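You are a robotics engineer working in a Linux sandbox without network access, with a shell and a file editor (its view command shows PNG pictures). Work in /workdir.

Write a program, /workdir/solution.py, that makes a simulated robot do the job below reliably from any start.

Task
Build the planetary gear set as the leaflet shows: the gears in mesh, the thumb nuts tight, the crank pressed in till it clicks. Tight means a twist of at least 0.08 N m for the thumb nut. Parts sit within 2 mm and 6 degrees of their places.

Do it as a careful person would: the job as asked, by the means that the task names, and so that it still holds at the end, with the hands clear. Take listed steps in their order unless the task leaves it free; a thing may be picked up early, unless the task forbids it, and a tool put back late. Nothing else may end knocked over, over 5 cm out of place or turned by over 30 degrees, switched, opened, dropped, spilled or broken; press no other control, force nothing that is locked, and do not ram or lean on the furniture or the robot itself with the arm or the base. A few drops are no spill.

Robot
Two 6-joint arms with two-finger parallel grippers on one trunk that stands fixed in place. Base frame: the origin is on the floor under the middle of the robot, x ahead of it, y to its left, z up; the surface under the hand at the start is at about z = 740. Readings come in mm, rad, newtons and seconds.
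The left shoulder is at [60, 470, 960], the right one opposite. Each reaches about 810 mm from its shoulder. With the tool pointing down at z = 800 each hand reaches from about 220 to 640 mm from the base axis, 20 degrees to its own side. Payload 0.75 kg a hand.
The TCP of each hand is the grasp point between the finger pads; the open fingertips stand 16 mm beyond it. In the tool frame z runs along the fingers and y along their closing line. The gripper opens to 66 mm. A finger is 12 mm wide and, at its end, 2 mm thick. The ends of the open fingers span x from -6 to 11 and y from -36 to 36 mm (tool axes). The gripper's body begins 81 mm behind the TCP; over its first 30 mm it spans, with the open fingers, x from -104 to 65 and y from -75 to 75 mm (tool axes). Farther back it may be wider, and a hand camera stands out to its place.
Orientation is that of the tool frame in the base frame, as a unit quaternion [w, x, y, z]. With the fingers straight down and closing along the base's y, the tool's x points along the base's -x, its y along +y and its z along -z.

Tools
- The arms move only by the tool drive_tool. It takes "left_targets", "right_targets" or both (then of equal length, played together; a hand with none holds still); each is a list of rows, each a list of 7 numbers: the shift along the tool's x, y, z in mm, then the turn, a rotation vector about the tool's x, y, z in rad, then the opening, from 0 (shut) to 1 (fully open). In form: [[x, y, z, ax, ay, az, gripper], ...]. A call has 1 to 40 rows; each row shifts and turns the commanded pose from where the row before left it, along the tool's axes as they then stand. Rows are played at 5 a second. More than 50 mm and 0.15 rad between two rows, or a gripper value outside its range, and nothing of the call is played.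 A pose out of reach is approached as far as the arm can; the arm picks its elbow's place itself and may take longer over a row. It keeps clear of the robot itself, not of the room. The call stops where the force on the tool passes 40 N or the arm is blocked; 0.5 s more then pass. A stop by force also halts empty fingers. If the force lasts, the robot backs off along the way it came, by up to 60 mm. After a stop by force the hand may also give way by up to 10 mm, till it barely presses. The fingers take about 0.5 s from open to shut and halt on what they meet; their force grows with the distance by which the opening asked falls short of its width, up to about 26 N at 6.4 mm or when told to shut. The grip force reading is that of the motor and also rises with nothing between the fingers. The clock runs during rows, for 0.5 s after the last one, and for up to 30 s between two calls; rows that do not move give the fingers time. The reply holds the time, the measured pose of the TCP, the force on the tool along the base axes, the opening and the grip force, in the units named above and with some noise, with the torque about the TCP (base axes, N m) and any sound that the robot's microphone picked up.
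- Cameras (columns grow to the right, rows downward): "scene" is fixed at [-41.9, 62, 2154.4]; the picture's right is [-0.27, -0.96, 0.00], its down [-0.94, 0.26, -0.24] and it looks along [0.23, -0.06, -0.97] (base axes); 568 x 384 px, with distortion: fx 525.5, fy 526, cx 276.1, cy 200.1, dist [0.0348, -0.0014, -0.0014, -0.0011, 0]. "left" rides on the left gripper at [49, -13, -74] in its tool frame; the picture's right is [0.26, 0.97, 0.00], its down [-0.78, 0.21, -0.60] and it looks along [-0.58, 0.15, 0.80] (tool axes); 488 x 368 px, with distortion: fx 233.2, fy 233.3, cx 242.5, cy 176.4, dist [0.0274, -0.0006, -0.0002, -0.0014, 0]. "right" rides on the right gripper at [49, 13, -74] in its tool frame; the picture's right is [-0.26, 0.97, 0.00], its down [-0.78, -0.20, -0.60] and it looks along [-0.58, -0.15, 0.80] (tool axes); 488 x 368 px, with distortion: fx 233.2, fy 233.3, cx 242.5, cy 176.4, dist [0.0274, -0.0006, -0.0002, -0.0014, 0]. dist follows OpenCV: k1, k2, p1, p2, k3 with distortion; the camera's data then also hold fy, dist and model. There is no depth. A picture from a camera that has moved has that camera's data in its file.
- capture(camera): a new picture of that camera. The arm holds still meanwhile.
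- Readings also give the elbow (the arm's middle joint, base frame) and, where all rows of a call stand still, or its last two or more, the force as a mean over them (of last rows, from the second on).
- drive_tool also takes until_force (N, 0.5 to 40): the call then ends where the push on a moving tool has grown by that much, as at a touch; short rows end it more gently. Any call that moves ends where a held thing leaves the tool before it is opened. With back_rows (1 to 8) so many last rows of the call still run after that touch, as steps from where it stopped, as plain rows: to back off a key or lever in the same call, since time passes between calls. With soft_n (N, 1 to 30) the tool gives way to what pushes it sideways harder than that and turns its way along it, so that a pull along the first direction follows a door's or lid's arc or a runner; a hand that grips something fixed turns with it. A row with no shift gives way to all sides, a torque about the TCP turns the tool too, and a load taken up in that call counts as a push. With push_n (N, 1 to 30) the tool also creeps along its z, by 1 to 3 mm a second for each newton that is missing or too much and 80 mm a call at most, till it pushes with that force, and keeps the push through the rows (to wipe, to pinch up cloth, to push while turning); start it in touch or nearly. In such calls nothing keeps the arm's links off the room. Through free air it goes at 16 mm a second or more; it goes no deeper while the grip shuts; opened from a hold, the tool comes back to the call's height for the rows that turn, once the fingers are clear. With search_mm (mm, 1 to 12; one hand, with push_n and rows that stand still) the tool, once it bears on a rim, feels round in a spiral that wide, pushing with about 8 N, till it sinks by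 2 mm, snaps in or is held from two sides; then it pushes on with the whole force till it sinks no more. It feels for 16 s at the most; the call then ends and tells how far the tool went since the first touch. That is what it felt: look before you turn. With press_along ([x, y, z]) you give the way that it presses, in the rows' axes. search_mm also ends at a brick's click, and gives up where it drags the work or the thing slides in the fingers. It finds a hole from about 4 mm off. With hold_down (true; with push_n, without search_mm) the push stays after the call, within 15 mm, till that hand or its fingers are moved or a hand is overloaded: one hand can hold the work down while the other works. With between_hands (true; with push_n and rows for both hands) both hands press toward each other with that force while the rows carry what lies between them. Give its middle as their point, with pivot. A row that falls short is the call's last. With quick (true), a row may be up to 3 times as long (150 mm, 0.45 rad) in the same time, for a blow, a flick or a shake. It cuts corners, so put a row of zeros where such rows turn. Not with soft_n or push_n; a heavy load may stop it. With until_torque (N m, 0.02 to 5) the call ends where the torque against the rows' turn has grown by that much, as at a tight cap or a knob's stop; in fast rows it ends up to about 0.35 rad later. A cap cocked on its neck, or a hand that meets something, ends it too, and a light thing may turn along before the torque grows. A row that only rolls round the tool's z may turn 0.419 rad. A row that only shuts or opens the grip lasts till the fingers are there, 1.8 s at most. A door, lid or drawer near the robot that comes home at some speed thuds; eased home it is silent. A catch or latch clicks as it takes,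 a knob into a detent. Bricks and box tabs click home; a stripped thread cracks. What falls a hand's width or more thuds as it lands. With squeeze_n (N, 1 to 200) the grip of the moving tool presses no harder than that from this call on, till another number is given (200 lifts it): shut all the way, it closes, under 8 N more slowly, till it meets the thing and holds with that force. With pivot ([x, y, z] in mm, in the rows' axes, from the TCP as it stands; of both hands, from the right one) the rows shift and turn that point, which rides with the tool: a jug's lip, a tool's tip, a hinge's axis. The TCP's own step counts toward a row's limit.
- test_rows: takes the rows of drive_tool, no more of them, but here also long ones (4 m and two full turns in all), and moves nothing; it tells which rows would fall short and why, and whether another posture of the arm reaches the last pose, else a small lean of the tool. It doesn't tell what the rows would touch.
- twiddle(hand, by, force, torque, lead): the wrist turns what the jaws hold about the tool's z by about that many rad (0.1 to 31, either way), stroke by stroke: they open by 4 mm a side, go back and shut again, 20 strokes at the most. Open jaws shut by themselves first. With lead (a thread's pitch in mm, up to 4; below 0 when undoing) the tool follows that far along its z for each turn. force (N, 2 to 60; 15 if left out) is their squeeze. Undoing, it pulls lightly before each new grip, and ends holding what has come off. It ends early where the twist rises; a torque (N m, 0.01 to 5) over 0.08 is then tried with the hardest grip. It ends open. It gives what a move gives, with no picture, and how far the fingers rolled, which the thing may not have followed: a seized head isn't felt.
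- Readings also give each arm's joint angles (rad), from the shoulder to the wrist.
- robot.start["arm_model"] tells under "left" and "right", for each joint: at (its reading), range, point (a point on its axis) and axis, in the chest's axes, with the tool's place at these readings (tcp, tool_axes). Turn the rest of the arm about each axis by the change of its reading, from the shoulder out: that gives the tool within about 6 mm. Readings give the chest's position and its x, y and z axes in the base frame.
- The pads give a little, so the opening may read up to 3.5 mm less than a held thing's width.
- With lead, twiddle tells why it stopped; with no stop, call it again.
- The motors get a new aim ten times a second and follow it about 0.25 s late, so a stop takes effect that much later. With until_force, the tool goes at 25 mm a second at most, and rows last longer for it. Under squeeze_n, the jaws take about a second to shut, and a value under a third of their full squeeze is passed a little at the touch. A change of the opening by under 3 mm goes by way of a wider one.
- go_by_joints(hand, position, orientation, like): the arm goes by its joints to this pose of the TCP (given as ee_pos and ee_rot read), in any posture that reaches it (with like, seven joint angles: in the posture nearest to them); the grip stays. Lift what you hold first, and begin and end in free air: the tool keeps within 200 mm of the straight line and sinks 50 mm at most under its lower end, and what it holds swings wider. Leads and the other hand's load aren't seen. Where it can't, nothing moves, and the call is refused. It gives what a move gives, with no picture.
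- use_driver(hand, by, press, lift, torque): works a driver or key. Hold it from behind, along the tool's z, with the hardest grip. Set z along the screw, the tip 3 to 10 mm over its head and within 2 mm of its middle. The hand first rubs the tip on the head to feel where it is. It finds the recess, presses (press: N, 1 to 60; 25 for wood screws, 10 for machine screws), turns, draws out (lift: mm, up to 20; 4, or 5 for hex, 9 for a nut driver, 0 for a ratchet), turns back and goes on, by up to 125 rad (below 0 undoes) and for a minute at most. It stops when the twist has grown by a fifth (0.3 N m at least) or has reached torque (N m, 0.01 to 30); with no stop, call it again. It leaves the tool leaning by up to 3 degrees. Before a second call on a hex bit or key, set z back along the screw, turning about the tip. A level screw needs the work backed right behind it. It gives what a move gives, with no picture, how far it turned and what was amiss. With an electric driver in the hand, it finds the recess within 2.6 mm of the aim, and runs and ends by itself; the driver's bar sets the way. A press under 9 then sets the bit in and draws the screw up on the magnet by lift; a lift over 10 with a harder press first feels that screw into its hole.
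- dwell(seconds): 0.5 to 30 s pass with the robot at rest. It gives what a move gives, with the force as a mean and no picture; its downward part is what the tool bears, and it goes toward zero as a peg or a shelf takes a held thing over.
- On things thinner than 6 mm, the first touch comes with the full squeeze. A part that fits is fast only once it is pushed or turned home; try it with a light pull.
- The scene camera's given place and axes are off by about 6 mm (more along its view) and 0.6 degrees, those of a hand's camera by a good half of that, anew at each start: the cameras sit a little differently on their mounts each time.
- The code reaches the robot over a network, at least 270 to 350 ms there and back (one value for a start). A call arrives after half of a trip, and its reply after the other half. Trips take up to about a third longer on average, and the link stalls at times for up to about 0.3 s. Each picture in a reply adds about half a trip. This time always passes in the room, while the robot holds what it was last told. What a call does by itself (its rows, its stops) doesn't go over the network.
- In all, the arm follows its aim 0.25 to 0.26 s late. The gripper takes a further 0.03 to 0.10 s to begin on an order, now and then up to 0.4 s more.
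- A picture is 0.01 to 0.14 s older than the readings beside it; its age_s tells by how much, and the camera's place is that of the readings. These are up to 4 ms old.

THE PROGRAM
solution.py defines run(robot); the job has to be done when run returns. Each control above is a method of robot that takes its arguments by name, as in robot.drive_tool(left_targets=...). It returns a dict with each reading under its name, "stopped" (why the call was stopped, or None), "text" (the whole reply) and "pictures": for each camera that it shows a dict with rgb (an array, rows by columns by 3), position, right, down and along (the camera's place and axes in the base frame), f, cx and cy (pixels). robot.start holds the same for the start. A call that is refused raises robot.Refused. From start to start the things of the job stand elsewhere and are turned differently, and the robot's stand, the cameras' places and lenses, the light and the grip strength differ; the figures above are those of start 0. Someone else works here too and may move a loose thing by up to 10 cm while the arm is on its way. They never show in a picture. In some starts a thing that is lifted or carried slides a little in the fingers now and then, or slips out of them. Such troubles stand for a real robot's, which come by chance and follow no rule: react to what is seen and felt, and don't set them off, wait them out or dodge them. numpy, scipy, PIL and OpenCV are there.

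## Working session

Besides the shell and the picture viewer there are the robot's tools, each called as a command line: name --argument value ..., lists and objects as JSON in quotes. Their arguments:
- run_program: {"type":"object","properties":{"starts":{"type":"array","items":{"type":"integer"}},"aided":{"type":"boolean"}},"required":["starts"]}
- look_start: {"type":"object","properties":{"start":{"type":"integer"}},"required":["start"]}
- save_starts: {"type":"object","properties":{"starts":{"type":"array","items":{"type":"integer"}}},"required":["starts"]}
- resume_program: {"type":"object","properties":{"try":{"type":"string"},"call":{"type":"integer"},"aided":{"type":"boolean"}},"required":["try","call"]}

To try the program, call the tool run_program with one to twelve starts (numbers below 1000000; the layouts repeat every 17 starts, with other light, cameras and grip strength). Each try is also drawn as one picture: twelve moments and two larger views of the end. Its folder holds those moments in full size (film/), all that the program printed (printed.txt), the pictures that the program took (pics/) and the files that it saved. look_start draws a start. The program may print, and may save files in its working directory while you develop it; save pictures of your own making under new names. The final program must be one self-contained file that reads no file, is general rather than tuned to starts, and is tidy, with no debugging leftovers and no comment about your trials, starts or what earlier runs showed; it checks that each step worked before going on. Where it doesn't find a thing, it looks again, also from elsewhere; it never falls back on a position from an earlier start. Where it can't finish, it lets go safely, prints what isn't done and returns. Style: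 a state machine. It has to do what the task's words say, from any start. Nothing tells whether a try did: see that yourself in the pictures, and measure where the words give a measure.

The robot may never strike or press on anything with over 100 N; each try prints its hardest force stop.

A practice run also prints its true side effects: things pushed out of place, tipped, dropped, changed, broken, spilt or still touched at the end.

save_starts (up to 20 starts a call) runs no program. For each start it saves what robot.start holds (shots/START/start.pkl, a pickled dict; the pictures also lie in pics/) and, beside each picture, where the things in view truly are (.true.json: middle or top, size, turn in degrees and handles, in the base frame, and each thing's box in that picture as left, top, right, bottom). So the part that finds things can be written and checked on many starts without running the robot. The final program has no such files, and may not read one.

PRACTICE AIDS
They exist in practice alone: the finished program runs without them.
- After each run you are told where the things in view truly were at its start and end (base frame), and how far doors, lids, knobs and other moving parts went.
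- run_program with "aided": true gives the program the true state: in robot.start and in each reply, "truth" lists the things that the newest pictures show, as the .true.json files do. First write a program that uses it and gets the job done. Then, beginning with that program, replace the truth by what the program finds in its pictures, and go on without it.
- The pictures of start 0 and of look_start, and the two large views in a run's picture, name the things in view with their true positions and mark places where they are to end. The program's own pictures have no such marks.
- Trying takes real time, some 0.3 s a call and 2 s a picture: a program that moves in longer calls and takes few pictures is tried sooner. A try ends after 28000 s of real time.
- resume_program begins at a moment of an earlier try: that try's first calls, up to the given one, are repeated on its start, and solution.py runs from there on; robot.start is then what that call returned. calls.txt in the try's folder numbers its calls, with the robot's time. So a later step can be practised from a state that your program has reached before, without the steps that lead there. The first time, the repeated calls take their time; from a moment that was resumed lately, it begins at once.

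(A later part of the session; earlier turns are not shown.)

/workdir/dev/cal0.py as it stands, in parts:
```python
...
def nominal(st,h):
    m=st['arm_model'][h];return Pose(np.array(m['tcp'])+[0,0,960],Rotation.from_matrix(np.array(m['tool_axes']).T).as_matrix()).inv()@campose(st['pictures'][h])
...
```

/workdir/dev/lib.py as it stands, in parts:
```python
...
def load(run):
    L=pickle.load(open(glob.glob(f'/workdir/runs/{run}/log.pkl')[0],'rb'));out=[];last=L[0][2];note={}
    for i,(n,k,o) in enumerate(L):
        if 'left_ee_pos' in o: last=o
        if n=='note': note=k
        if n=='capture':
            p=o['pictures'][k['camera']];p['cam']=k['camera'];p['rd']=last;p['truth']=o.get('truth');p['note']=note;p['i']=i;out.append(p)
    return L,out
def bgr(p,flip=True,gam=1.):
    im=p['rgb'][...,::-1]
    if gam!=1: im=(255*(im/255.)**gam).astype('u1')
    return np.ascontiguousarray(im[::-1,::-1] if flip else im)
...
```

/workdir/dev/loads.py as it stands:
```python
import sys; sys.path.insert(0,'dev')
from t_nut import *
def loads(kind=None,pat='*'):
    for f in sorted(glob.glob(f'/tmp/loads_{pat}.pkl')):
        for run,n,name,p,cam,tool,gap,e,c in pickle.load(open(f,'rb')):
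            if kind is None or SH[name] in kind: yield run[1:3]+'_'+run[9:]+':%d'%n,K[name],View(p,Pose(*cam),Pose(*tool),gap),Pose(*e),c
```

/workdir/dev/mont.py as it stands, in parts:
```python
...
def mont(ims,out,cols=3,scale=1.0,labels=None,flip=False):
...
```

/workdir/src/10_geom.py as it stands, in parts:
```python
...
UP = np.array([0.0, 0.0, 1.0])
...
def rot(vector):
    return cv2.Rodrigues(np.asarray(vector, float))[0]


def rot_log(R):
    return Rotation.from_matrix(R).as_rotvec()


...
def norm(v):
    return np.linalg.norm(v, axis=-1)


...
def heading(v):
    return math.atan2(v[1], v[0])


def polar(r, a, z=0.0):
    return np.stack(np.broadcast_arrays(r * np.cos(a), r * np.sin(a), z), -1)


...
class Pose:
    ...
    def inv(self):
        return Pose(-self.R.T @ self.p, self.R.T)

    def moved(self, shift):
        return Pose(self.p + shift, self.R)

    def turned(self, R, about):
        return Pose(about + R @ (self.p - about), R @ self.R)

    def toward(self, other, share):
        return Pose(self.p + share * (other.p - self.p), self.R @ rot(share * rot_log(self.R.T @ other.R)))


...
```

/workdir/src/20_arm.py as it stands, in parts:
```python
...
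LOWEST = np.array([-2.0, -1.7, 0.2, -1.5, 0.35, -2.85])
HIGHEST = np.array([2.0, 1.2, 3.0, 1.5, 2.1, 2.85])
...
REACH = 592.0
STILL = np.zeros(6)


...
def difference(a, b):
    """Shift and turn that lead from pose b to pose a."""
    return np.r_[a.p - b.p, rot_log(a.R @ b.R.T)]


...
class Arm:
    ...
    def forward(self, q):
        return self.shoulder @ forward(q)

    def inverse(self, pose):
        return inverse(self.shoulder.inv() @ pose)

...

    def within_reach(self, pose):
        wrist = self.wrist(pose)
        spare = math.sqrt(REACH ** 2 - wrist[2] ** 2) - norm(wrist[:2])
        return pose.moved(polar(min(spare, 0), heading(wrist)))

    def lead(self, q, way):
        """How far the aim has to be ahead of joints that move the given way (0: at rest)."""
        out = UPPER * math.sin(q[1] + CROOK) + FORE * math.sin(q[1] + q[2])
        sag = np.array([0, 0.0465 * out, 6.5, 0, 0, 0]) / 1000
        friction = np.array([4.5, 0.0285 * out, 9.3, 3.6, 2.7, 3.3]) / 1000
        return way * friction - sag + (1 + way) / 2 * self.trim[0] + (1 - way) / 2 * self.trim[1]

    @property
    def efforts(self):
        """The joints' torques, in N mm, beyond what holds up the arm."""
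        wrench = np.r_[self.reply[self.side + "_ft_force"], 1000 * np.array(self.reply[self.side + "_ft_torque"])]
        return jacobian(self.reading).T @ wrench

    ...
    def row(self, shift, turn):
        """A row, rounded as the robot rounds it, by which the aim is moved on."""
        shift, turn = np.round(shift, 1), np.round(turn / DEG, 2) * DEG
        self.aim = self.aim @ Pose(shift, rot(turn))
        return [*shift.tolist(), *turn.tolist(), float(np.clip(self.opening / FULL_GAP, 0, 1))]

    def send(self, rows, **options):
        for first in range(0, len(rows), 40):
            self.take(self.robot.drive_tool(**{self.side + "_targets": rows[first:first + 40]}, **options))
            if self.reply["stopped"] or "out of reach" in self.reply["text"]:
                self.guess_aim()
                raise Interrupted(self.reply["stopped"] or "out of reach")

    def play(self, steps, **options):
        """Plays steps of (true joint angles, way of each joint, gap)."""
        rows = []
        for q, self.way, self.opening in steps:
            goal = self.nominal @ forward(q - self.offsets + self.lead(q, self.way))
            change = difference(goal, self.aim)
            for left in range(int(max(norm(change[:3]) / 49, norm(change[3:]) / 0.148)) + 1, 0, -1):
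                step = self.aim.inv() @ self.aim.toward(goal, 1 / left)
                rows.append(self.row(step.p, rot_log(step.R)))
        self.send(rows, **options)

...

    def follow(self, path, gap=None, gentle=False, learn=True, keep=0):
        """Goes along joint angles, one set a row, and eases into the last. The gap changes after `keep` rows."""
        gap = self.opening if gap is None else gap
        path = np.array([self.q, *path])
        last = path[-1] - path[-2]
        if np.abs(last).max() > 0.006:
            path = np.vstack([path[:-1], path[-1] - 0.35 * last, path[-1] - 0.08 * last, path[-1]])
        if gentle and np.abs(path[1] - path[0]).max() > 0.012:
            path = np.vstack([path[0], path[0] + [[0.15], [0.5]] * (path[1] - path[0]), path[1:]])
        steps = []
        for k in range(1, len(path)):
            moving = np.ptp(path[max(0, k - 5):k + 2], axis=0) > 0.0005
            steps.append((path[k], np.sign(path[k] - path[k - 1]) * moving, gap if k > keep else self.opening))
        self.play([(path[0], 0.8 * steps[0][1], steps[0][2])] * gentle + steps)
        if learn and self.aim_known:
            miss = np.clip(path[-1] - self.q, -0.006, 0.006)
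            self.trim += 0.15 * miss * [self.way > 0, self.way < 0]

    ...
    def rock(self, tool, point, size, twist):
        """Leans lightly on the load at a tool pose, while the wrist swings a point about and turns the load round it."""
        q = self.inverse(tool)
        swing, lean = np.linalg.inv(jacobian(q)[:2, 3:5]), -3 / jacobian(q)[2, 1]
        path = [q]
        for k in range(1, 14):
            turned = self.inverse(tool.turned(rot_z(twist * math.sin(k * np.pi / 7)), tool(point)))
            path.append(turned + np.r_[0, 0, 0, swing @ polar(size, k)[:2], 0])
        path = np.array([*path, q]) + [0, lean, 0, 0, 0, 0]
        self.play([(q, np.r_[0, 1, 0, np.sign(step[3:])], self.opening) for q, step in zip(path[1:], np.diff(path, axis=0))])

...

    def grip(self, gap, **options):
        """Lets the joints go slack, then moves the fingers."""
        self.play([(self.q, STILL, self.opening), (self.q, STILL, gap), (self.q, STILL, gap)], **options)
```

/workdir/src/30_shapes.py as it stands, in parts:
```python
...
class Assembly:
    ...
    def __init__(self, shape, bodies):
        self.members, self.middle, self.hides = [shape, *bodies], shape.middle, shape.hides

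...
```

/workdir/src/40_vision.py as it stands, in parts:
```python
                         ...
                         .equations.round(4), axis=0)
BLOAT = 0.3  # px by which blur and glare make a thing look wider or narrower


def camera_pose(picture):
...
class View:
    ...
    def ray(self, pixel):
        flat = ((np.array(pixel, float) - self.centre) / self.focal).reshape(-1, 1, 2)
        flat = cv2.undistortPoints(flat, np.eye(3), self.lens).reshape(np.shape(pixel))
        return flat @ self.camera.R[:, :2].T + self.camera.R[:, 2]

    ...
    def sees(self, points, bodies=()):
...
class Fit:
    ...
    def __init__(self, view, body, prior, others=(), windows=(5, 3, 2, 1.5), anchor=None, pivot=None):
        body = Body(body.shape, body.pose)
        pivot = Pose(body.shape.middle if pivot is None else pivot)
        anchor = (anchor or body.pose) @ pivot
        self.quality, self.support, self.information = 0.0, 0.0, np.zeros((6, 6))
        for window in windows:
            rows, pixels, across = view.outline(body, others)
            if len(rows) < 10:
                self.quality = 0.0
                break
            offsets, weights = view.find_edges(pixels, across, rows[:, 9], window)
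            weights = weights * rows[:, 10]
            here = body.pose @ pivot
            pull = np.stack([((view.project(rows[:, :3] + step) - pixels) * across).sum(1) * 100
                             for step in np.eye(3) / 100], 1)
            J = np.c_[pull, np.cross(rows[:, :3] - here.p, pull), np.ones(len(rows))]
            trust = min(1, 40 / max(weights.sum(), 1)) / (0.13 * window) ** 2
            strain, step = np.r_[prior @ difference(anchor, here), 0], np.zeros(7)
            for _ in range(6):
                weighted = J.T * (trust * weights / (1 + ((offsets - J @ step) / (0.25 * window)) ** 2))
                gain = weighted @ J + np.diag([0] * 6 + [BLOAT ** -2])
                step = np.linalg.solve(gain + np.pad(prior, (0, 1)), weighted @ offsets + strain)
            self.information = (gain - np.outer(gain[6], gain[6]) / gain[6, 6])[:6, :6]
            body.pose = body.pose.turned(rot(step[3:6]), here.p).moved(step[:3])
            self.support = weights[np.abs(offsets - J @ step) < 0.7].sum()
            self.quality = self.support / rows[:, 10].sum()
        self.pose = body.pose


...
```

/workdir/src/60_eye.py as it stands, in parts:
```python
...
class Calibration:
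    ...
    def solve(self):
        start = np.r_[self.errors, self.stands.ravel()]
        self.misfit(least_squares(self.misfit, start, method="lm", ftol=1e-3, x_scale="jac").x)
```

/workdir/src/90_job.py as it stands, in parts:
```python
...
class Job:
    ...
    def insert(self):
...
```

```bash
cd /workdir && export OMP_NUM_THREADS=1; sed -i 's/return jacobian(self.reading).T @ wrench/return -jacobian(self.reading).T @ wrench/' src/20_arm.py; python dev/an.py 012_start19 | cut -c1-230; N=14 python dev/t_nut.py 012_start19:12; python - <<'EOF'
import pickle
for r in '012_start19','011_start19':
  L=pickle.load(open(f'runs/{r}/log.pkl','rb'));W=[(o['time'],*o['wall']) for n,k,o in L if 'wall' in o and 'time' in o]
  print(r,[(round(a),round(b-W[0][1])) for a,b,c in W[::50]+W[-1:]])
EOF
```

```text
== 012_start19

#0 t0 c3 nut appro(906 l 0.85) grasp(11 g22.8) carry(8) sight(0 q0.80/0.77 d[-0.3  0.4 -1.2] [0.  0.4 0. ] b0.64) inser(13 p0 w0 h0.0) screw(104 p0 w0 h66.5) relea(2) inspe(4) 
#9 t1047 c79 nut plan_relay appro(5 l 0.97) grasp(7 g22.8) carry(7) set_d(6) 
#15 t1072 c90 nut appro(5 l 0.87) grasp(8 g22.0) carry(8) sight(0 q0.74/0.75 d[-0.2  0.7 -0.8] [ 0.9  0.3 -0. ] b0.11) inser(15 p0 w0 h66.5) screw(213 p0 w0 h70.9) relea(2) inspe(2) 
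#24 t1326 c247 nut plan_relay appro(9 l 0.87) grasp(8 g22.8) carry(7) set_d(6) 
#30 t1355 c258 nut appro(5 l 0.86) grasp(7 g22.0) carry(8) sight(0 q0.66/0.65 d[-0.5  1.  -0.3] [-0.9  0.7  0.7] b0.12) inser(10 p0 w0 h70.9) screw(199 p0 w0 h66.9) relea(2) inspe(3) 
#39 t1589 c399 cra plan_relay appro(8 l 0.75) grasp(11 g12.6) carry(5) set_d(6) 
#45 t1618 c413 cra appro(4 l 0.77) grasp(10 g12.2) carry(8) sight(0 q0.71/0.71 d[ 0.8 -0.6  1. ] [-0.8 -0.7 -0.5] b0.09) inser(23 p0 w2 h46.4) relea(2) press(20) inspe(4) 
#54 t1689 c454 cra finis(8) 
012_start19:12 21 left hold [-0.4 -0.1 20.6] [ 1.1 -0. ]
    0  1 [ 0.1 -1.  15. ] [ 0.6 -1.3] q6 -2.733 tq 0.04 fz -3 22.0 32.9 
    2  5 [ 1.3 -1.8 11.8] [ 0.9 -1.6] q6 -2.735 tq 0.03 fz 10 22.0 33.1 
    5 14 [ 3.5  1.1  8.3] [ 0.8 -1.4] q6 2.740 tq 0.05 fz 5 22.8 9.0 
    4 17 [-0.4  1.3  2.3] [ 0.1 -0.9] q6 -2.737 tq -0.04 fz 1 31.8 0.0 heard: thud
        ('base', 405.0, 42.0, 775.0, -80.0, 0)
    4  1 [-0.5  0.4  8.2] [-0.  -0.1] q6 -2.744 tq -0.10 fz 3 31.8 0.0 
    2  5 [-0.1 -0.1  7.4] [ 0.1 -0.3] q6 -2.744 tq -0.05 fz 1 10.1 0.1 
    4 14 [-1.   0.6  4.8] [-0.2 -0. ] q6 2.740 tq 0.05 fz 0 0.0 1.6 
    4 17 [-0.9  0.1  5.2] [-0.1 -0. ] q6 -2.734 tq -0.12 fz 1 32.2 0.3 
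        ('base', 405.0, 44.0, 775.0, -81.0, 0)
012_start19:12 36 left hold [-0.7  0.3 19.9] [-0.9 -1.2]
    0  1 [-0.1 -1.  11.9] [ 1.1  1.5] q6 -2.771 tq 0.04 fz 2 22.0 33.1 
    2  4 [ 0.4 -1.6  7.1] [ 1.1  1.4] q6 -2.771 tq -0.04 fz 4 22.0 33.0 
    4 14 [-0.9  1.3  0.5] [ 0.7  2. ] q6 2.742 tq 0.06 fz 2 22.8 10.9 
    4 17 [-9.5 -4.9 -0.4] [ 0.5  1.7] q6 -2.738 tq -0.10 fz 2 31.5 0.1 
        ('base', 412.0, 31.0, 775.0, -82.0, 0)
    2  1 [-0.5 -0.5  8. ] [-0.   0.1] q6 -2.711 tq 0.04 fz -2 31.8 0.0 
    2  5 [-1.2  1.6  5.9] [-0.4  0.6] q6 -2.711 tq -0.06 fz 0 5.9 0.0 
    4 14 [-0.7  1.1  4.5] [-0.3  0.6] q6 2.735 tq 0.12 fz 2 0.0 7.3 
    4 17 [-8.  -6.   3.7] [-0.6 -0.2] q6 -2.731 tq -0.12 fz 1 31.5 0.2 
        ('base', 413.0, 30.0, 775.0, -82.0, 0)
    2  1 [-0.1  0.   6.4] [ 0.2  0.2] q6 -2.725 tq 0.14 fz -3 31.8 0.1 
    2  5 [-0.2  0.1  5.8] [ 0.2  0.2] q6 -2.724 tq -0.01 fz 1 11.2 0.1 
    4 14 [ 0.   0.3  3.7] [ 0.2  0.3] q6 2.737 tq 0.08 fz 1 0.0 5.7 
    4 17 [-5.4 -2.5  3.6] [-0.2  0.3] q6 -2.733 tq -0.06 fz 1 31.8 0.1 
012_start19 [(892, 0), (1016, 246), (1125, 460), (1220, 928), (1304, 1308), (1415, 1610), (1511, 1909), (1581, 2302), (1684, 2559), (1698, 2612)]
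011_start19 [(1, 0), (194, 243), (306, 358), (419, 493), (544, 655), (658, 816), (783, 1011), (912, 1214), (1133, 1691), (1304, 2116), (1340, 2284)]
```

```bash
cd /workdir
python - <<'EOF'
f='/workdir/src/20_arm.py';s=open(f).read()
old=s[s.index('    def play(self'):s.index('    def follow(self')]
new='''    def rows(self, steps):
        """The rows for steps of (true joint angles, way of each joint, gap)."""
        rows = []
        for q, self.way, self.opening in steps:
            goal = self.nominal @ forward(q - self.offsets + self.lead(q, self.way))
            change = difference(goal, self.aim)
            for left in range(int(max(norm(change[:3]) / 49, norm(change[3:]) / 0.148)) + 1, 0, -1):
                step = self.aim.inv() @ self.aim.toward(goal, 1 / left)
                rows.append(self.row(step.p, rot_log(step.R)))
        return rows

    def play(self, steps):
        self.send(self.rows(steps))

    def roll(self, angle, gap, weight=None, speed=2.0, **options):
        """Turns the hand alone till its joint is at an angle. With a weight (0 to 1), the arm is made ready to sink."""
        rows = [] if weight is None else self.rows([(self.q, weight * SINKING, self.opening)])
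        pause, self.opening = 2 * (gap != self.opening), gap
        turn = angle - self.offsets[5] - inverse(self.nominal.inv() @ self.aim)[5]
        count = int(abs(turn) * 5 / speed) + 1
        self.send(rows + [self.row(0 * UP, step * UP) for step in [0] * pause + [turn / count] * count], **options)

'''
s=s.replace(old,new).replace("STILL = np.zeros(6)\n","STILL, SINKING = np.zeros(6), np.eye(6)[1]\n")
s=s.replace("def grip(self, gap, **options):","def grip(self, gap):").replace("(self.q, STILL, gap)], **options)","(self.q, STILL, gap)])")
s=s.replace("path = np.array([*path, q]) + [0, lean, 0, 0, 0, 0]","path = np.array([*path, q]) + lean * SINKING")
old=s[s.index('    def within_reach(self'):s.index('    def lead(self')]
new='''    def within_reach(self, pose):
        """The pose, drawn in and set more upright as far as that is needed to take it."""
        for _ in range(12):
            wrist = self.wrist(pose)
            spare = math.sqrt((REACH - 0.1) ** 2 - min(wrist[2], 500) ** 2) - norm(wrist[:2])
            nearer = pose.moved(polar(min(spare, 0), heading(wrist)))
            q = self.inverse(nearer)
            if (q == np.clip(q, LOWEST, HIGHEST))[:5].all():
                break
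            pose = pose.turned(rot(0.15 * np.cross(UP, pose.R[:, 2])), pose.p)
        return self.forward(np.clip(q, LOWEST, HIGHEST))

'''
s=s.replace(old,new)
open(f,'w').write(s)

f='/workdir/src/40_vision.py';s=open(f).read()
old=s[s.index('            J = np.c_[pull'):s.index('            body.pose = body.pose.turned')]
new='''            swell = ((rows[:, :3] - body.middle) * pull).sum(1) / body.shape.size
            J = np.c_[pull, np.cross(rows[:, :3] - here.p, pull), np.full(len(rows), BLOAT), SWELL * swell]
            trust = min(1, 40 / max(weights.sum(), 1)) / (0.13 * window) ** 2
            strain, step = np.r_[prior @ difference(anchor, here), 0, 0], np.zeros(8)
            for _ in range(6):
                weighted = J.T * (trust * weights / (1 + ((offsets - J @ step) / (0.25 * window)) ** 2))
                gain = weighted @ J + np.diag([0] * 6 + [1, 1])
                step = np.linalg.solve(gain + np.pad(prior, (0, 2)), weighted @ offsets + strain)
            self.information = gain[:6, :6] - gain[:6, 6:] @ np.linalg.solve(gain[6:, 6:], gain[6:, :6])
'''
s=s.replace(old,new).replace("look wider or narrower\n","look wider or narrower\nSWELL = 0.25  # mm by which its size may differ from its shape's\n")
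open(f,'w').write(s)
f='/workdir/src/30_shapes.py';s=open(f).read()
s=s.replace("self.members, self.middle, self.hides = [shape, *bodies], shape.middle, shape.hides","self.members, self.middle, self.size, self.hides = [shape, *bodies], shape.middle, shape.size, shape.hides")
open(f,'w').write(s)
EOF
cat > /tmp/a.py <<'EOF'
import sys; sys.path.insert(0,'dev')
from loads import *
ims=[]
R=Run('011_start20');VV=[R.at(0)[1][i] for i in (3,10)]+[v for a,k,v,e,c in loads() if a in('11_20:40','11_26:42','11_19:140','11_26:66')]
REAR=[(-17,3.5,-33),(19,3.5,-33),(30,6,-45),(-30,6,-45),(30,5,-78),(-30,5,-78),(-12,70,-38),(12,70,-38),(21,70,-48),(-21,70,-48),(21,70,-78),(-21,70,-78)]
import lib
for v in VV:
    im=bgr(v.picture,False,.6).copy();px=np.stack(np.meshgrid(np.arange(488),np.arange(368)),-1).reshape(-1,2)*1.;P=v.camera.p+200*v.ray(px)
    F=lib.FINGER_FACES
    for col,faces in ((0,255,0),F),((0,0,255),np.unique(ConvexHull(REAR).equations.round(4),axis=0)):
        lib.FINGER_FACES=faces;m=v.sees(P).reshape(368,488).astype('u1');im[cv2.morphologyEx(m,cv2.MORPH_GRADIENT,np.ones((2,2)))>0]=col
    lib.FINGER_FACES=F;ims.append(im[::-1,::-1])
mont(ims,'v/a.png',3,.9)
EOF
OMP_NUM_THREADS=1 python /tmp/a.py
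```

```text
(no output)
```

View /workdir/v/a.png

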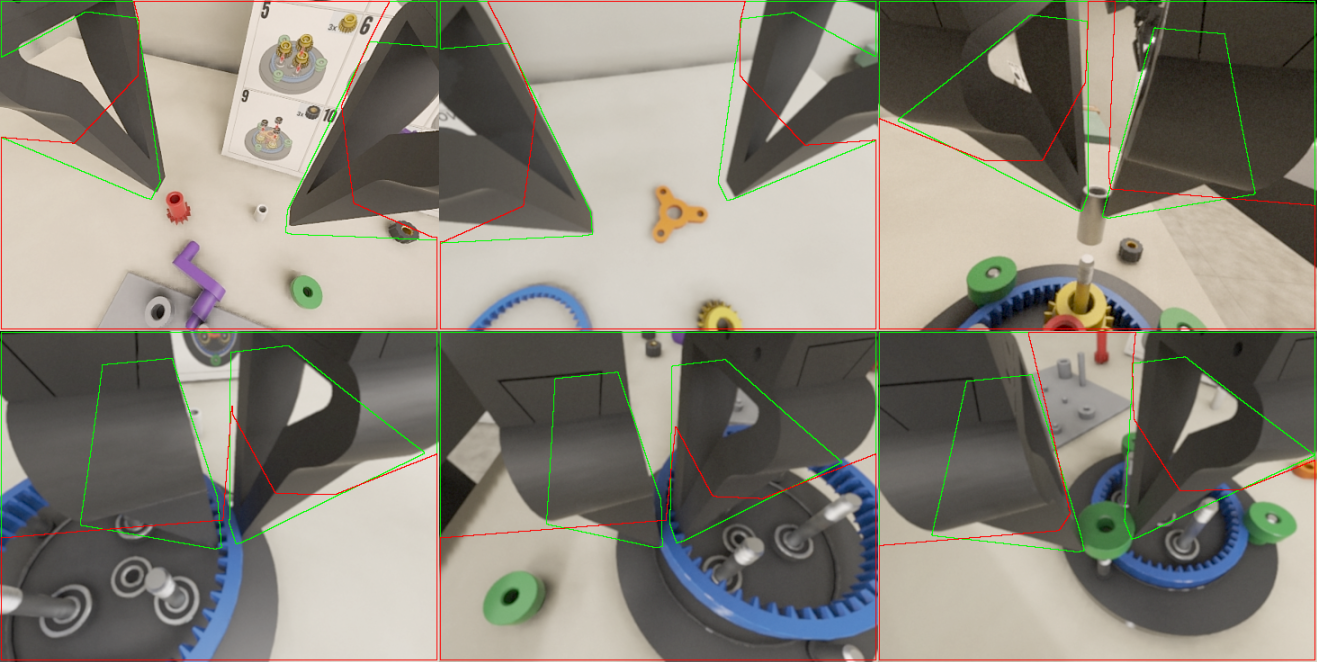

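```bash
cd /workdir && wc -l src/* && cat src/00_head* src/10_geom* src/20_arm*
```

```text
   11 src/00_head.py
  104 src/10_geom.py
  215 src/20_arm.py
  165 src/30_shapes.py
  169 src/40_vision.py
  121 src/50_parts.py
  111 src/60_eye.py
  141 src/70_bench.py
  209 src/75_search.py
   69 src/80_plan.py
  403 src/90_job.py
 1718 total
import math
from collections import Counter, namedtuple
from functools import cached_property
from itertools import combinations, product

import cv2
import numpy as np
from scipy.optimize import least_squares
from scipy.spatial import ConvexHull, cKDTree
from scipy.spatial.transform import Rotation

UPPER, FORE, HAND = np.hypot(300.0, 59.55), 300.0, 199.75
CROOK = np.arctan2(59.55, 300.0)
SHOULDER = {"left": np.array([60.0, 470.0, 960.0]), "right": np.array([60.0, -470.0, 960.0])}
UP = np.array([0.0, 0.0, 1.0])
DOWN = np.diag([-1.0, 1.0, -1.0])
DEG = np.pi / 180
TABLE = 740.0


# ---------------------------------------------------------------- geometry

def rot(vector):
    return cv2.Rodrigues(np.asarray(vector, float))[0]


def rot_log(R):
    return Rotation.from_matrix(R).as_rotvec()


def rot_x(a):
    c, s = math.cos(a), math.sin(a)
    return np.array([[1, 0, 0], [0, c, -s], [0, s, c]])


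def rot_y(a):
    c, s = math.cos(a), math.sin(a)
    return np.array([[c, 0, s], [0, 1, 0], [-s, 0, c]])


def rot_z(a):
    c, s = math.cos(a), math.sin(a)
    return np.array([[c, -s, 0], [s, c, 0], [0, 0, 1]])


def wrap(a, period=2 * np.pi):
    return (a + period / 2) % period - period / 2


def norm(v):
    return np.linalg.norm(v, axis=-1)


def unit(v):
    v = np.asarray(v, float)
    return v / (norm(v)[..., None] + 1e-12)


def heading(v):
    return math.atan2(v[1], v[0])


def polar(r, a, z=0.0):
    return np.stack(np.broadcast_arrays(r * np.cos(a), r * np.sin(a), z), -1)


def tool_axes(yaw, lean=0.0):
    """Fingers down and closing level, their tips leaning by `lean` toward `yaw`."""
    return rot_z(yaw) @ DOWN @ rot_y(-lean)


class Pose:
    def __init__(self, p=(0, 0, 0), R=None):
        self.p = np.array(p, float)
        self.R = np.eye(3) if R is None else R

    def __matmul__(self, other):
        return Pose(self.p + self.R @ other.p, self.R @ other.R)

    def __call__(self, points):
        return np.asarray(points, float) @ self.R.T + self.p

    def inv(self):
        return Pose(-self.R.T @ self.p, self.R.T)

    def moved(self, shift):
        return Pose(self.p + shift, self.R)

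    def turned(self, R, about):
        return Pose(about + R @ (self.p - about), R @ self.R)

    def toward(self, other, share):
        return Pose(self.p + share * (other.p - self.p), self.R @ rot(share * rot_log(self.R.T @ other.R)))


def forward(q):
    """Tool pose, from the shoulder, for the angles of waist, shoulder, elbow, forearm, wrist and hand."""
    pitch = q[1] + q[2] - np.pi / 2
    out = UPPER * math.sin(q[1] + CROOK) + FORE * math.cos(pitch)
    rise = UPPER * math.cos(q[1] + CROOK) - FORE * math.sin(pitch)
    R = rot_z(q[0]) @ rot_y(pitch) @ rot_x(q[3]) @ rot_y(q[4]) @ rot_x(q[5]) @ rot_y(np.pi / 2)
    return Pose(HAND * R[:, 2] + [out * math.cos(q[0]), out * math.sin(q[0]), rise], R)


def inverse(pose):
    """Joint angles (elbow up, wrist bent down) that come nearest to a tool pose from the shoulder."""
    d = pose.p - HAND * pose.R[:, 2]
    span = min(max(math.sqrt(d @ d), 10.0), UPPER + FORE - 1e-6)
    waist = heading(d)
    slope = math.atan2(d[2], math.hypot(d[0], d[1]))
    shoulder = np.pi / 2 - slope - math.acos((UPPER ** 2 + span ** 2 - FORE ** 2) / (2 * UPPER * span)) - CROOK
    pitch = math.acos((FORE ** 2 + span ** 2 - UPPER ** 2) / (2 * FORE * span)) - slope
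    W = rot_y(-pitch) @ rot_z(-waist) @ pose.R @ rot_y(-np.pi / 2)
    return np.array([waist, shoulder, pitch + np.pi / 2 - shoulder, math.atan2(W[1, 0], -W[2, 0]),
                     math.acos(min(1.0, max(-1.0, W[0, 0]))), math.atan2(W[0, 1], W[0, 2])])


# ---------------------------------------------------------------- arm

SIGNS = {"left": np.array([-1, 1, 1, -1, 1, -1]), "right": np.ones(6)}
STIFFNESS = np.array([43, 265, 227, 78, 37, 10.4]) * 1000  # N mm per rad
LOWEST = np.array([-2.0, -1.7, 0.2, -1.5, 0.35, -2.85])
HIGHEST = np.array([2.0, 1.2, 3.0, 1.5, 2.1, 2.85])
FULL_GAP = 66.0
REACH = 592.0
STILL, SINKING = np.zeros(6), np.eye(6)[1]


class Interrupted(Exception):
    """A move ended before its last row."""


def from_quaternion(q):
    return Rotation.from_quat([q[1], q[2], q[3], q[0]]).as_matrix()


def to_quaternion(R):
    return np.roll(Rotation.from_matrix(R).as_quat(), 1).tolist()


def difference(a, b):
    """Shift and turn that lead from pose b to pose a."""
    return np.r_[a.p - b.p, rot_log(a.R @ b.R.T)]


def jacobian(q):
    here = forward(q)
    return np.array([difference(forward(q + step), here) for step in np.eye(6) * 1e-5]).T * 1e5


class Arm:
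    """One arm, driven in true poses: it allows for joint offsets, sag and friction."""

    def __init__(self, robot, side):
        self.robot, self.side = robot, side
        self.nominal = self.shoulder = Pose(SHOULDER[side])
        self.offsets = np.zeros(6)
        self.trim = np.zeros((2, 6))
        self.way = STILL
        self.opening = FULL_GAP
        self.take(robot.start)
        self.guess_aim()

    def take(self, reply):
        side = self.side
        q = np.array(reply[side + "_joint angles"])[[0, 1, 3, 4, 5, 6]] * SIGNS[side]
        told = Pose(reply[side + "_ee_pos"] - SHOULDER[side], from_quaternion(reply[side + "_ee_rot"]))
        weight = 0.0007 / np.array([0.07, 0.07, 0.07, 0.001, 0.001, 0.001])
        J = jacobian(q) * weight[:, None]
        self.reading = q + np.linalg.solve(J.T @ J + np.eye(6), J.T @ (difference(told, forward(q)) * weight))
        self.gap = reply[side + "_finger_gap"]
        self.reply = reply

    @property
    def q(self):
        return self.reading + self.offsets

    @property
    def pose(self):
        return self.forward(self.q)

    def forward(self, q):
        return self.shoulder @ forward(q)

    def inverse(self, pose):
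        return inverse(self.shoulder.inv() @ pose)

    def wrist(self, pose):
        return pose.p - HAND * pose.R[:, 2] - self.shoulder.p

    def strain(self, pose):
        """How awkward a tool pose is; infinite where it cannot be taken."""
        span = norm(self.wrist(pose))
        if span > REACH:
            return np.inf
        q = self.inverse(pose)
        if (q < LOWEST).any() or (q > HIGHEST).any():
            return np.inf
        return max(0, span - 570) / 20 + 0.15 * q[5] ** 2 + 0.5 * q[3] ** 2 + 2 * max(0, 0.7 - q[4])

    def within_reach(self, pose):
        """The pose, drawn in and set more upright as far as that is needed to take it."""
        for _ in range(12):
            wrist = self.wrist(pose)
            spare = math.sqrt((REACH - 0.1) ** 2 - min(wrist[2], 500) ** 2) - norm(wrist[:2])
            nearer = pose.moved(polar(min(spare, 0), heading(wrist)))
            q = self.inverse(nearer)
            if (q == np.clip(q, LOWEST, HIGHEST))[:5].all():
                break
            pose = pose.turned(rot(0.15 * np.cross(UP, pose.R[:, 2])), pose.p)
        return self.forward(np.clip(q, LOWEST, HIGHEST))

    def lead(self, q, way):
        """How far the aim has to be ahead of joints that move the given way (0: at rest)."""
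        out = UPPER * math.sin(q[1] + CROOK) + FORE * math.sin(q[1] + q[2])
        sag = np.array([0, 0.0465 * out, 6.5, 0, 0, 0]) / 1000
        friction = np.array([4.5, 0.0285 * out, 9.3, 3.6, 2.7, 3.3]) / 1000
        return way * friction - sag + (1 + way) / 2 * self.trim[0] + (1 - way) / 2 * self.trim[1]

    @property
    def efforts(self):
        """The joints' torques, in N mm, beyond what holds up the arm."""
        wrench = np.r_[self.reply[self.side + "_ft_force"], 1000 * np.array(self.reply[self.side + "_ft_torque"])]
        return -jacobian(self.reading).T @ wrench

    def guess_aim(self):
        ahead = self.lead(self.q, STILL) + self.efforts / STIFFNESS * [0.4, 1, 1, 1, 1, 1]
        self.aim, self.aim_known = self.nominal @ forward(self.reading + ahead), False

    def synchronise(self):
        """Makes the robot's commanded pose known again. The hand must be in free air."""
        aim = self.nominal @ forward(self.reading + self.lead(self.q, STILL))
        self.take(self.robot.go_by_joints(hand=self.side, position=aim.p.tolist(), orientation=to_quaternion(aim.R)))
        self.aim, self.aim_known = aim, True

    def row(self, shift, turn):
        """A row, rounded as the robot rounds it, by which the aim is moved on."""
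        shift, turn = np.round(shift, 1), np.round(turn / DEG, 2) * DEG
        self.aim = self.aim @ Pose(shift, rot(turn))
        return [*shift.tolist(), *turn.tolist(), float(np.clip(self.opening / FULL_GAP, 0, 1))]

    def send(self, rows, **options):
        for first in range(0, len(rows), 40):
            self.take(self.robot.drive_tool(**{self.side + "_targets": rows[first:first + 40]}, **options))
            if self.reply["stopped"] or "out of reach" in self.reply["text"]:
                self.guess_aim()
                raise Interrupted(self.reply["stopped"] or "out of reach")

    def rows(self, steps):
        """The rows for steps of (true joint angles, way of each joint, gap)."""
        rows = []
        for q, self.way, self.opening in steps:
            goal = self.nominal @ forward(q - self.offsets + self.lead(q, self.way))
            change = difference(goal, self.aim)
            for left in range(int(max(norm(change[:3]) / 49, norm(change[3:]) / 0.148)) + 1, 0, -1):
                step = self.aim.inv() @ self.aim.toward(goal, 1 / left)
                rows.append(self.row(step.p, rot_log(step.R)))
        return rows

    def play(self, steps):
        self.send(self.rows(steps))

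    def roll(self, angle, gap, weight=None, speed=2.0, **options):
        """Turns the hand alone till its joint is at an angle. With a weight (0 to 1), the arm is made ready to sink."""
        rows = [] if weight is None else self.rows([(self.q, weight * SINKING, self.opening)])
        pause, self.opening = 2 * (gap != self.opening), gap
        turn = angle - self.offsets[5] - inverse(self.nominal.inv() @ self.aim)[5]
        count = int(abs(turn) * 5 / speed) + 1
        self.send(rows + [self.row(0 * UP, step * UP) for step in [0] * pause + [turn / count] * count], **options)

    def follow(self, path, gap=None, gentle=False, learn=True, keep=0):
        """Goes along joint angles, one set a row, and eases into the last. The gap changes after `keep` rows."""
        gap = self.opening if gap is None else gap
        path = np.array([self.q, *path])
        last = path[-1] - path[-2]
        if np.abs(last).max() > 0.006:
            path = np.vstack([path[:-1], path[-1] - 0.35 * last, path[-1] - 0.08 * last, path[-1]])
        if gentle and np.abs(path[1] - path[0]).max() > 0.012:
            path = np.vstack([path[0], path[0] + [[0.15], [0.5]] * (path[1] - path[0]), path[1:]])
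        steps = []
        for k in range(1, len(path)):
            moving = np.ptp(path[max(0, k - 5):k + 2], axis=0) > 0.0005
            steps.append((path[k], np.sign(path[k] - path[k - 1]) * moving, gap if k > keep else self.opening))
        self.play([(path[0], 0.8 * steps[0][1], steps[0][2])] * gentle + steps)
        if learn and self.aim_known:
            miss = np.clip(path[-1] - self.q, -0.006, 0.006)
            self.trim += 0.15 * miss * [self.way > 0, self.way < 0]

    def line(self, start, goal, speed):
        change = difference(goal, start)
        count = int(max(norm(change[:3]) / (speed / 5), norm(change[3:]) / 0.13)) + 1
        return [self.inverse(start.toward(goal, (k + 1) / count)) for k in range(count)]

    def move(self, goal, speed=100, gap=None, learn=True):
        """Goes to a pose on a straight line, at `speed` mm a second."""
        self.follow(self.line(self.pose, goal, speed), gap, True, learn)

    def settle(self, goal, point, within=0.4, tries=16):
        """Nudges the arm till a point that rides with the tool is where it would be in the goal pose."""
        wanted = self.inverse(goal)
        for attempt in range(tries):
            miss, off = goal(point) - self.pose(point), wanted - self.q
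            if norm(miss[:2]) < within * (1 + attempt / 8) and abs(miss[2]) < 1 + attempt / 10 and np.abs(off).max() < 0.012 + attempt / 1000:
                return
            way = np.sign(off) * (np.abs(off) > 0.008) * [0, 0, 0, 1, 1, 1]
            q = np.where(way, wanted, np.r_[self.q[:3], wanted[3:] - np.clip(off[3:], -0.004, 0.004)])
            miss, outward = goal(point) - self.forward(q)(point), polar(1, q[0])
            change = np.linalg.solve(jacobian(q)[:3, :3], miss)
            change[0] *= abs(miss @ np.cross(UP, outward)) > 0.6 * within
            change[1:] *= abs(miss @ outward) > 0.6 * within or abs(miss[2]) > 0.8
            self.play([(q + np.r_[change, 0, 0, 0], way + np.r_[np.sign(change), 0, 0, 0], self.opening)])

    def rock(self, tool, point, size, twist):
        """Leans lightly on the load at a tool pose, while the wrist swings a point about and turns the load round it."""
        q = self.inverse(tool)
        swing, lean = np.linalg.inv(jacobian(q)[:2, 3:5]), -3 / jacobian(q)[2, 1]
        path = [q]
        for k in range(1, 14):
            turned = self.inverse(tool.turned(rot_z(twist * math.sin(k * np.pi / 7)), tool(point)))
            path.append(turned + np.r_[0, 0, 0, swing @ polar(size, k)[:2], 0])
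        path = np.array([*path, q]) + lean * SINKING
        self.play([(q, np.r_[0, 1, 0, np.sign(step[3:])], self.opening) for q, step in zip(path[1:], np.diff(path, axis=0))])

    def bend(self, force):
        """How far the joints' aim has to be set off for the tool to exert a force."""
        return jacobian(self.q)[:3].T @ force / STIFFNESS

    def grip(self, gap):
        """Lets the joints go slack, then moves the fingers."""
        self.play([(self.q, STILL, self.opening), (self.q, STILL, gap), (self.q, STILL, gap)])
```

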